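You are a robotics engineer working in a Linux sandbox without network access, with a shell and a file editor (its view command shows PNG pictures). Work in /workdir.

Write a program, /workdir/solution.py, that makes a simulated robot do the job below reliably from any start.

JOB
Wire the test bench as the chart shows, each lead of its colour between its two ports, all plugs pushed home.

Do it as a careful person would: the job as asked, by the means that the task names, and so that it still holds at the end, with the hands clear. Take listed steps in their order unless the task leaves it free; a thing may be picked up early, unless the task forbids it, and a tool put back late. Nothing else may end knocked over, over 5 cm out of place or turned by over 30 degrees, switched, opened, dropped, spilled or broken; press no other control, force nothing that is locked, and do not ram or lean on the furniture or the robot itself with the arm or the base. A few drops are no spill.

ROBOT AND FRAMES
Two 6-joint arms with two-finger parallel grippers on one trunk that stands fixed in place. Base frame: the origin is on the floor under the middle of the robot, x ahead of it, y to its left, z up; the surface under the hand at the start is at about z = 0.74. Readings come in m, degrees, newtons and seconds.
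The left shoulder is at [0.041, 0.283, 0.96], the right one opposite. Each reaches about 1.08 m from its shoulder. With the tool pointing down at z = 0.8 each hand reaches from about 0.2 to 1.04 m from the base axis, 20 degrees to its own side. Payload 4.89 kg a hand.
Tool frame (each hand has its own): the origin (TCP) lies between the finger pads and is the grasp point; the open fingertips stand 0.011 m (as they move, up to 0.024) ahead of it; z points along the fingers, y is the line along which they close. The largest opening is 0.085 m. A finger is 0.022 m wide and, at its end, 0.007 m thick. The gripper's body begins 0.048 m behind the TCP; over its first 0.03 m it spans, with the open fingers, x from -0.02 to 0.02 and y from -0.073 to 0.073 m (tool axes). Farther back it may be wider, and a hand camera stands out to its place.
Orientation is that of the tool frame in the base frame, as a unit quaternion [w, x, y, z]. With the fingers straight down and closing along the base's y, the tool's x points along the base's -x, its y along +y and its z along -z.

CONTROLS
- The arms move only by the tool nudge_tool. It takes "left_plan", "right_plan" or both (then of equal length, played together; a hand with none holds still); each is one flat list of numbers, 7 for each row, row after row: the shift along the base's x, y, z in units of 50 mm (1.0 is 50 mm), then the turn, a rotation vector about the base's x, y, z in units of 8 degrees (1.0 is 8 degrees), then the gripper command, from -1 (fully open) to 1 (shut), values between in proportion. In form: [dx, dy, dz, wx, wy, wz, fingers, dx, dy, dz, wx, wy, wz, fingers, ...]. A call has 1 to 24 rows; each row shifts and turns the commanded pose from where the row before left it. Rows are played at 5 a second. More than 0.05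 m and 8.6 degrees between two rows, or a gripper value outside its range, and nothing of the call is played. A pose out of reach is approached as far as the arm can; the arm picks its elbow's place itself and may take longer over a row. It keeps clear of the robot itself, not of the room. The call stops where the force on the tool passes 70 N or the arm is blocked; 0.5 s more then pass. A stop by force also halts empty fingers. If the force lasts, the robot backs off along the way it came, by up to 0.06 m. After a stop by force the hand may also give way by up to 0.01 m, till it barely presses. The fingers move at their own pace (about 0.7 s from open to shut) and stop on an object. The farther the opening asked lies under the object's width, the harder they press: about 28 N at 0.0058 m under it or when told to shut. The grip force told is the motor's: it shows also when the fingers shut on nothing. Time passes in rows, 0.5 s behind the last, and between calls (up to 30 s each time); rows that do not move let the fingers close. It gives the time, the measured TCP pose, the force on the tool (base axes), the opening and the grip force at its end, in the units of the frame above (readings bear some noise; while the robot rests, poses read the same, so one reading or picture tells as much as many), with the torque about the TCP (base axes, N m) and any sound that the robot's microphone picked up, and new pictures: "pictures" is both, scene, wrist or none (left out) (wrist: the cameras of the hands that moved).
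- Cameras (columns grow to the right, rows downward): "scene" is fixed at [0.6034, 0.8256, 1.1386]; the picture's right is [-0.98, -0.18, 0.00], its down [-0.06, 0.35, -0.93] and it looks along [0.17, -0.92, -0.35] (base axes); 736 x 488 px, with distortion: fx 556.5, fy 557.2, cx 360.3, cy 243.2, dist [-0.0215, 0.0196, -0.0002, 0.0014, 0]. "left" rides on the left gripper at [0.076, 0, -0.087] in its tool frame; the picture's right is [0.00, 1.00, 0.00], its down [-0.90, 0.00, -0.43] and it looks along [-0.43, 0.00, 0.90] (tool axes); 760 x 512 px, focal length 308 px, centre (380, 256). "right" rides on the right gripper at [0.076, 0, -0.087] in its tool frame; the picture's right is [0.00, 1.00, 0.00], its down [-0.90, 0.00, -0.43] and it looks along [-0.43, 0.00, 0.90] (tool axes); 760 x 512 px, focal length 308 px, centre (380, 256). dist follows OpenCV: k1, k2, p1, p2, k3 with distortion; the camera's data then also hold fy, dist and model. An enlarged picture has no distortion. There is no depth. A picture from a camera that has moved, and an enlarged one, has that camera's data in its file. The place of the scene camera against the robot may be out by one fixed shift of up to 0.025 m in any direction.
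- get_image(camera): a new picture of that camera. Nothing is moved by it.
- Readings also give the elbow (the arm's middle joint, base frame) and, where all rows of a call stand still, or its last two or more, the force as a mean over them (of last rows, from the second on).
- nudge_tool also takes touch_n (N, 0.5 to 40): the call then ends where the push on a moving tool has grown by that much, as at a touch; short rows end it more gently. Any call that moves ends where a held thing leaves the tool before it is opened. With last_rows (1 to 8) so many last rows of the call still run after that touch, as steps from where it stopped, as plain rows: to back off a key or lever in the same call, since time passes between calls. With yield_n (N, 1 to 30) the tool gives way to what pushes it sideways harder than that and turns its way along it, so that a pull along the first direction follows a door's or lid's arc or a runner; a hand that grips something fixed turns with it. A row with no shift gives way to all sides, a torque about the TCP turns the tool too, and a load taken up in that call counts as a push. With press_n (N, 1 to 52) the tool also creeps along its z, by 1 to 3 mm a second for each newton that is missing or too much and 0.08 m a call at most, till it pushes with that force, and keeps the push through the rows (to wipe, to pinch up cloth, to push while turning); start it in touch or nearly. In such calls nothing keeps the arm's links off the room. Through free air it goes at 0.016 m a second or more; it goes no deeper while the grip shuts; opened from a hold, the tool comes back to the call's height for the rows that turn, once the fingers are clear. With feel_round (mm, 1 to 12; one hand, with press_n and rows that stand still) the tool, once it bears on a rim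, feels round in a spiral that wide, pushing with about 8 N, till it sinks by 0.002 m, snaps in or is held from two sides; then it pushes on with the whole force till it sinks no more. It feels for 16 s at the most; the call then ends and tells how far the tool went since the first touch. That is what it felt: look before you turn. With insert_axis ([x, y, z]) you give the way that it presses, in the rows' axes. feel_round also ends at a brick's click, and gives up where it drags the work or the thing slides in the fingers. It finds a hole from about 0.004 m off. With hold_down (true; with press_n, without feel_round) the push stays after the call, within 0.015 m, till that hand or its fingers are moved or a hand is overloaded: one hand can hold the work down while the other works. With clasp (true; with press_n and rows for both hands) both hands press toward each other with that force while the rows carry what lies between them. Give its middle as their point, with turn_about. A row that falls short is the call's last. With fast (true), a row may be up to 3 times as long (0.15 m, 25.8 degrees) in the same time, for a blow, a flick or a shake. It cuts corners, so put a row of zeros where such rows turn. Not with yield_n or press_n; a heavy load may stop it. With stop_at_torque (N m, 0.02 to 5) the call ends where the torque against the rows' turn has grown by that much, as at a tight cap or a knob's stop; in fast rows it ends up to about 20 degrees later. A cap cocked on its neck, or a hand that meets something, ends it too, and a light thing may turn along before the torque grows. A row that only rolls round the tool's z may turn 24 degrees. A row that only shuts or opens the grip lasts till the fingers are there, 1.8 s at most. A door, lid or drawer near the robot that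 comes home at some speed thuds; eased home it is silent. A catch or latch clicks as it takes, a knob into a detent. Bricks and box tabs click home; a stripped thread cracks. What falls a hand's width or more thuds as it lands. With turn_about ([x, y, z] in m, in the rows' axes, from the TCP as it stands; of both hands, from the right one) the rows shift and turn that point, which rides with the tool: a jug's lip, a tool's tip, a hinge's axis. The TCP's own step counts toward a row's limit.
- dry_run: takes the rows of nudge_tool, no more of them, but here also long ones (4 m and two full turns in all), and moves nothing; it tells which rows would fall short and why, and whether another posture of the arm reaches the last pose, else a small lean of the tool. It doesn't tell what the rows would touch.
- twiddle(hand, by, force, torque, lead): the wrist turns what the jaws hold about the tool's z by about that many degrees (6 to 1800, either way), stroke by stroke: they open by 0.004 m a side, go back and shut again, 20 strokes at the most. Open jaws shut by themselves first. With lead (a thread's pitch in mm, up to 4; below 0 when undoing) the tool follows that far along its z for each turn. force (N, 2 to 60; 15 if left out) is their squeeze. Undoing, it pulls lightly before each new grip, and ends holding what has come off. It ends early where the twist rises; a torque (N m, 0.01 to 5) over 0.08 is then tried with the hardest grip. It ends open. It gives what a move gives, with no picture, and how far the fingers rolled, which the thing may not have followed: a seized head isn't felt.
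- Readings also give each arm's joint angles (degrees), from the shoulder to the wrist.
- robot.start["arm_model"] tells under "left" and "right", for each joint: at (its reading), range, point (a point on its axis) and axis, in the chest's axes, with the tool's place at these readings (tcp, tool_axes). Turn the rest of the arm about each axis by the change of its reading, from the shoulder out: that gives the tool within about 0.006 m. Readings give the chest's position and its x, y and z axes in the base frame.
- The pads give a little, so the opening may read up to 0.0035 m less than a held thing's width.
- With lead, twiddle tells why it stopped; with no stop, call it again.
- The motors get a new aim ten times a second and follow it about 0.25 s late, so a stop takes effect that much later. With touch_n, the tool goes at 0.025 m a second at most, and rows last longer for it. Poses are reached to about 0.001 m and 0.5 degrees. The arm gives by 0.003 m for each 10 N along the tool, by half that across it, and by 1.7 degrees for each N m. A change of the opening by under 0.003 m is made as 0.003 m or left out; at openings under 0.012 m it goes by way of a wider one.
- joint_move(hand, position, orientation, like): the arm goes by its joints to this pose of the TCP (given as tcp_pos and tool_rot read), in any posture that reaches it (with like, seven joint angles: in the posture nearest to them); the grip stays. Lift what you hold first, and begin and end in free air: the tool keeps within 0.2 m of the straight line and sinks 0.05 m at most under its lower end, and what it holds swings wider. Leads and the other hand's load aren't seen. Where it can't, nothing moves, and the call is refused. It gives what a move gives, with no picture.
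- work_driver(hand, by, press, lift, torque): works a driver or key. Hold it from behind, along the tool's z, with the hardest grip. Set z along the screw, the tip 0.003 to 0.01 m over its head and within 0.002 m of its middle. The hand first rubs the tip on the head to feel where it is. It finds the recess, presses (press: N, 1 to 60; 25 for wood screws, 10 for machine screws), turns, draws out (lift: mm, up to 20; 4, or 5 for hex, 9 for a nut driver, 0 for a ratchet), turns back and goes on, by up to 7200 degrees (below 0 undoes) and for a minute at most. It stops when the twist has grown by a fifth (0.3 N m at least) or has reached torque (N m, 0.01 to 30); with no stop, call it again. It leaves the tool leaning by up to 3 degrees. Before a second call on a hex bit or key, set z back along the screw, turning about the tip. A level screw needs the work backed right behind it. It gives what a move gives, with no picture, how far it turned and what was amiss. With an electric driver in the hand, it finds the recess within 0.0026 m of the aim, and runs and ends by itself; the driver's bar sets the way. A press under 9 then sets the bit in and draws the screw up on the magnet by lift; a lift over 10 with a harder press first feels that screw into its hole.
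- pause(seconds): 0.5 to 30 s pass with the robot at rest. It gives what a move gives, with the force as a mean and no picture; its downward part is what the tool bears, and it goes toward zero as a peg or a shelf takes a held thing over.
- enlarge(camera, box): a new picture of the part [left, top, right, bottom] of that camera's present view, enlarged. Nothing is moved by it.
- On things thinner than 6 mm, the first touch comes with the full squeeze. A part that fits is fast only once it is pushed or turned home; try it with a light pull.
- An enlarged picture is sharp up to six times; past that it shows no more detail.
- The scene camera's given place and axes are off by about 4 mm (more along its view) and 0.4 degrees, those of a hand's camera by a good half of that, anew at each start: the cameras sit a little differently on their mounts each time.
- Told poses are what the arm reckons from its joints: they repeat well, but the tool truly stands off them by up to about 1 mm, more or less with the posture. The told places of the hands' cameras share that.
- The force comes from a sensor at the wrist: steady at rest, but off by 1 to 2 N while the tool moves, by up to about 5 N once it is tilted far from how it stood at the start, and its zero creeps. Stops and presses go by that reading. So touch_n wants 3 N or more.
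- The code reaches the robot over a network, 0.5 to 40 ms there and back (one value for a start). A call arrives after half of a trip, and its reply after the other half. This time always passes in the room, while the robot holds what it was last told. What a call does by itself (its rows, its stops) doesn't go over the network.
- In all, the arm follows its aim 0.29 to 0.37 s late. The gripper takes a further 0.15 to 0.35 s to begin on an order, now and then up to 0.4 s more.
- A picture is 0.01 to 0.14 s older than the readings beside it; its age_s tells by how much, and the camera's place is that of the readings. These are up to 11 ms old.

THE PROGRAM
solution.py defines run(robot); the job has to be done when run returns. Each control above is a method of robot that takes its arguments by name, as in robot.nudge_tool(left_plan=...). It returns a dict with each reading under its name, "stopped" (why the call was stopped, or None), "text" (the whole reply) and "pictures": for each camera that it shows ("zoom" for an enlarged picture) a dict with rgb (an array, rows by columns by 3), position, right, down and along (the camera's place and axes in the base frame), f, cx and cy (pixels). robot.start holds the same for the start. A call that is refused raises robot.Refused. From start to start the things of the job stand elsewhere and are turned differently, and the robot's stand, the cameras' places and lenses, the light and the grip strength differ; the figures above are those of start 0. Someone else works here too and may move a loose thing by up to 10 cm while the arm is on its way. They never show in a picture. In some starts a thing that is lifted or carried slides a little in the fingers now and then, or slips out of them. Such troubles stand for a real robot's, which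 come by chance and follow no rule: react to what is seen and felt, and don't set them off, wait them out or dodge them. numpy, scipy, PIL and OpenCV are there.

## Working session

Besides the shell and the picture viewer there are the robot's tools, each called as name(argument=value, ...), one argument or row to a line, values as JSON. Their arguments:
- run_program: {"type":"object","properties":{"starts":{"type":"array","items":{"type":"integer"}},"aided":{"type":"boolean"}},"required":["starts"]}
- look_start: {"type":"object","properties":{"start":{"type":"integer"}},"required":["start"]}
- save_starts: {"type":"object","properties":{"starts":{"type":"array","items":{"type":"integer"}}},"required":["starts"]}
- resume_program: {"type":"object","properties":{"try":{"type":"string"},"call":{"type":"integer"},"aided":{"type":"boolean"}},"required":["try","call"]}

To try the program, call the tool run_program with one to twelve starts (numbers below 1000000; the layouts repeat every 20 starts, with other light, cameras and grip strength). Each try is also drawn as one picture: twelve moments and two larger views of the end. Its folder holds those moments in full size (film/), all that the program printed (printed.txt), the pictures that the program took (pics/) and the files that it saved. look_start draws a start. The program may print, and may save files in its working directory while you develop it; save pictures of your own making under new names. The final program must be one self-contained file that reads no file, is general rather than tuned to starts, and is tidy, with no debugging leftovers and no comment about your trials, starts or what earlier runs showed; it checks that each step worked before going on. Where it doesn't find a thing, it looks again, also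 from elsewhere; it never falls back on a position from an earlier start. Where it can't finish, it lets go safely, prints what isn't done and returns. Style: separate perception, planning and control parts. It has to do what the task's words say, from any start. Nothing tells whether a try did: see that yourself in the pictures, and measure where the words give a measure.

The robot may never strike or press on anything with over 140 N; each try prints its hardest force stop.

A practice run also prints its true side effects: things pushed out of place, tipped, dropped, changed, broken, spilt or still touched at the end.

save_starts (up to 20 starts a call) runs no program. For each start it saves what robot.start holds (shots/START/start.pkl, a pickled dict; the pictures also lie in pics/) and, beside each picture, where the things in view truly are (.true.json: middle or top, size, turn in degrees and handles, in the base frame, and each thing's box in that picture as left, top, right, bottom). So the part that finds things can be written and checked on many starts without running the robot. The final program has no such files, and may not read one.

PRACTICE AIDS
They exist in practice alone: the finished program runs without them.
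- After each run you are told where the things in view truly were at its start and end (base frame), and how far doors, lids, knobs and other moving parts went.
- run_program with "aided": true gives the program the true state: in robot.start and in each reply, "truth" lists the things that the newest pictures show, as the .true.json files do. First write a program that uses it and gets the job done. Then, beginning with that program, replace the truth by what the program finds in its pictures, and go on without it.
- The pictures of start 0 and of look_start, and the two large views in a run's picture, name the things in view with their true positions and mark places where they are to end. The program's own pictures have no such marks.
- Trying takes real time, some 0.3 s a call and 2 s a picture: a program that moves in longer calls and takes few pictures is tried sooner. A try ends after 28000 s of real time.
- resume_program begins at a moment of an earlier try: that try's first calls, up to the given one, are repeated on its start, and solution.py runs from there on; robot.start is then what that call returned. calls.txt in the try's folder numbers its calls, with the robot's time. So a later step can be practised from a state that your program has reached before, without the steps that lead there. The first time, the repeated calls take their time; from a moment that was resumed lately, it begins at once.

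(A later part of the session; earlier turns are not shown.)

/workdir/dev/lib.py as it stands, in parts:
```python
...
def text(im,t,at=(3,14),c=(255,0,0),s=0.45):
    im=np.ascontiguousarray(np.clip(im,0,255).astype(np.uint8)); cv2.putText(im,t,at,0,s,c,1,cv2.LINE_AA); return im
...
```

View /tmp/final0.png

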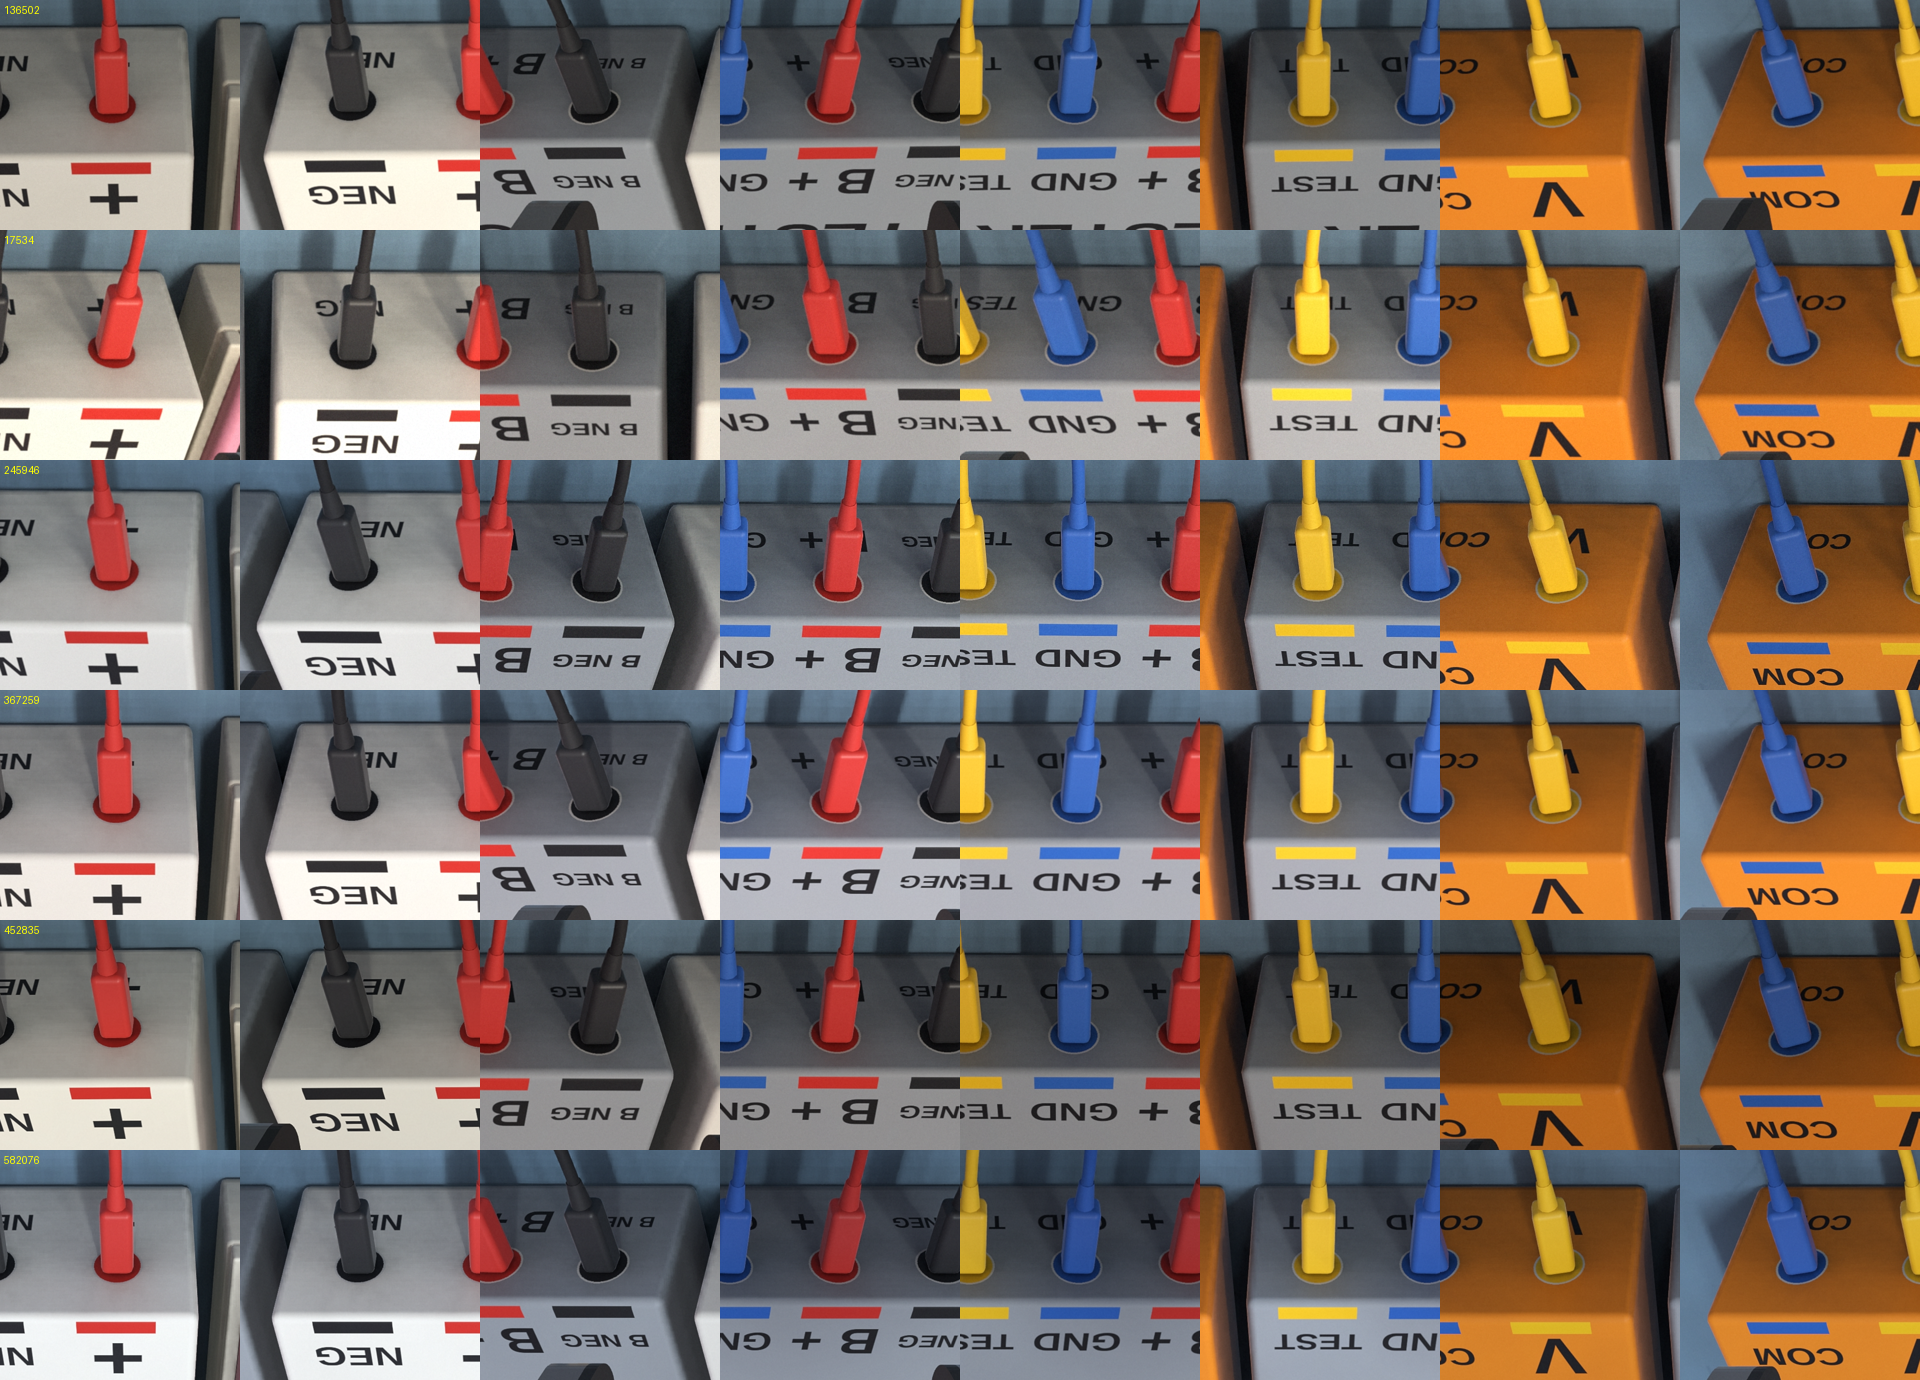

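View /tmp/final1.png

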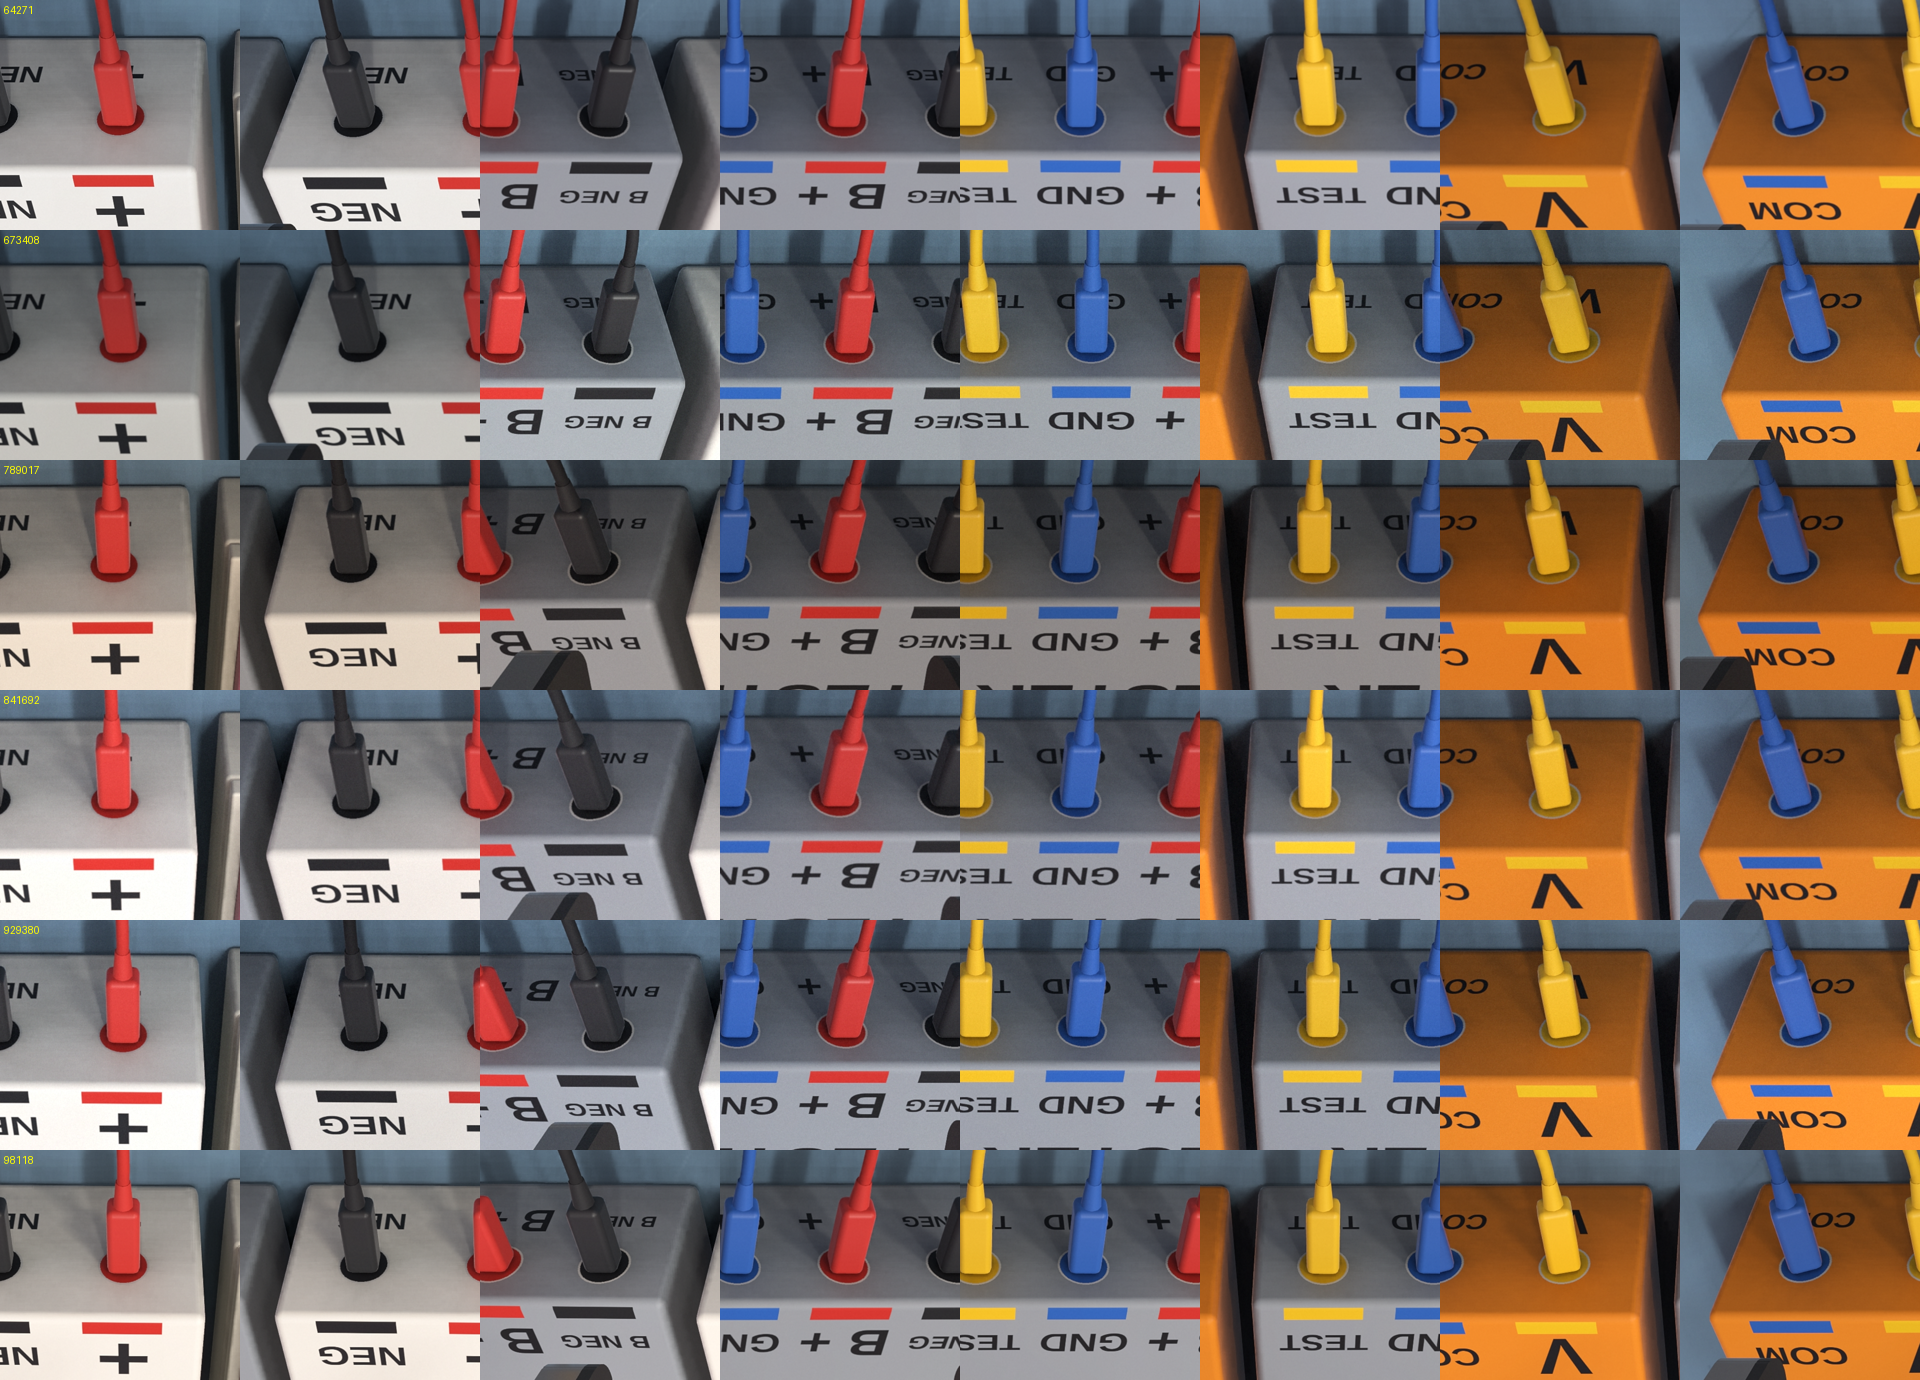

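```bash
cd /workdir && cmp solution.py runs/028_start841692/solution.py && echo same; python3 - <<'E'
from PIL import Image, ImageDraw
import glob,re
r='runs/028_start841692'
fs=sorted(glob.glob(r+'/pics/*_zoom.png'),key=lambda f:int(re.findall(r'(\d+)_zoom',f)[0]))[:-16]
fs=fs[-48:]
W,H=240,162
sheet=Image.new('RGB',(8*W,6*H))
for k,f in enumerate(fs):
    sheet.paste(Image.open(f).resize((W,H)),(k%8*W,k//8*H))
    ImageDraw.Draw(sheet).text((k%8*W+4,k//8*H+4),f.split('/')[-1][:3],fill=(255,255,0))
sheet.save('/tmp/a.png')
E
```

```text
same
```

View /tmp/a.png

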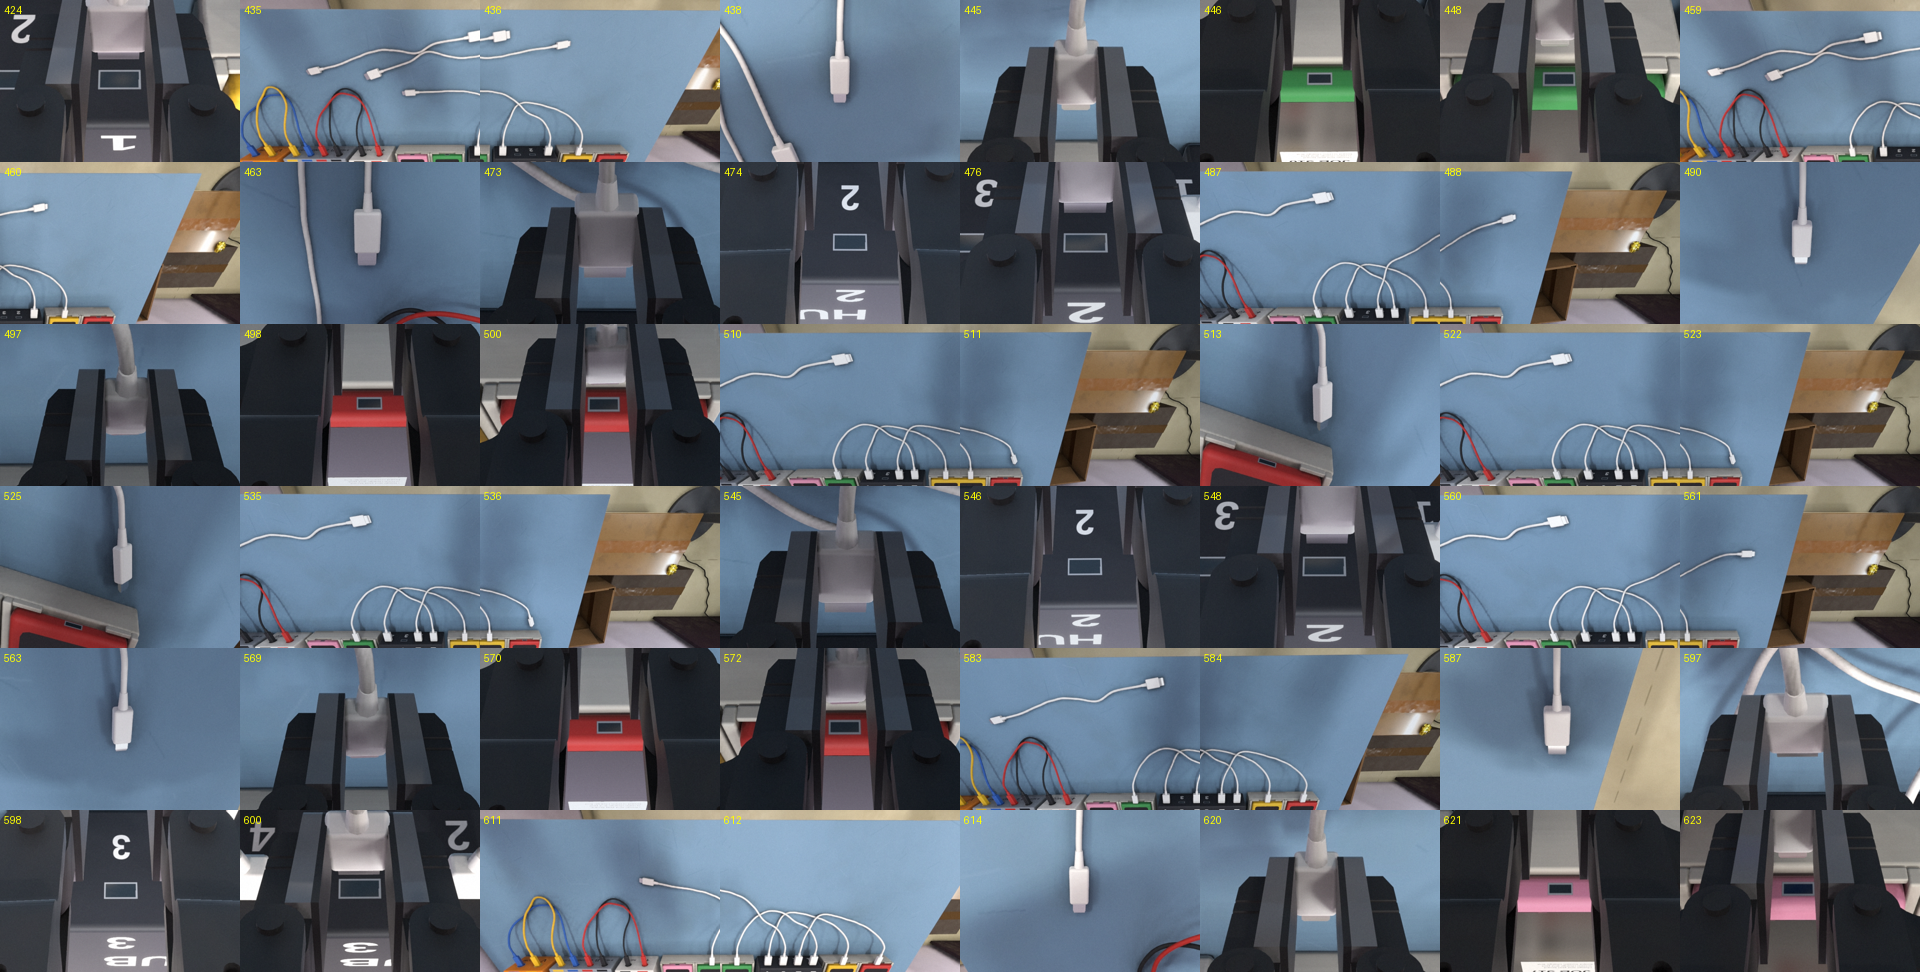

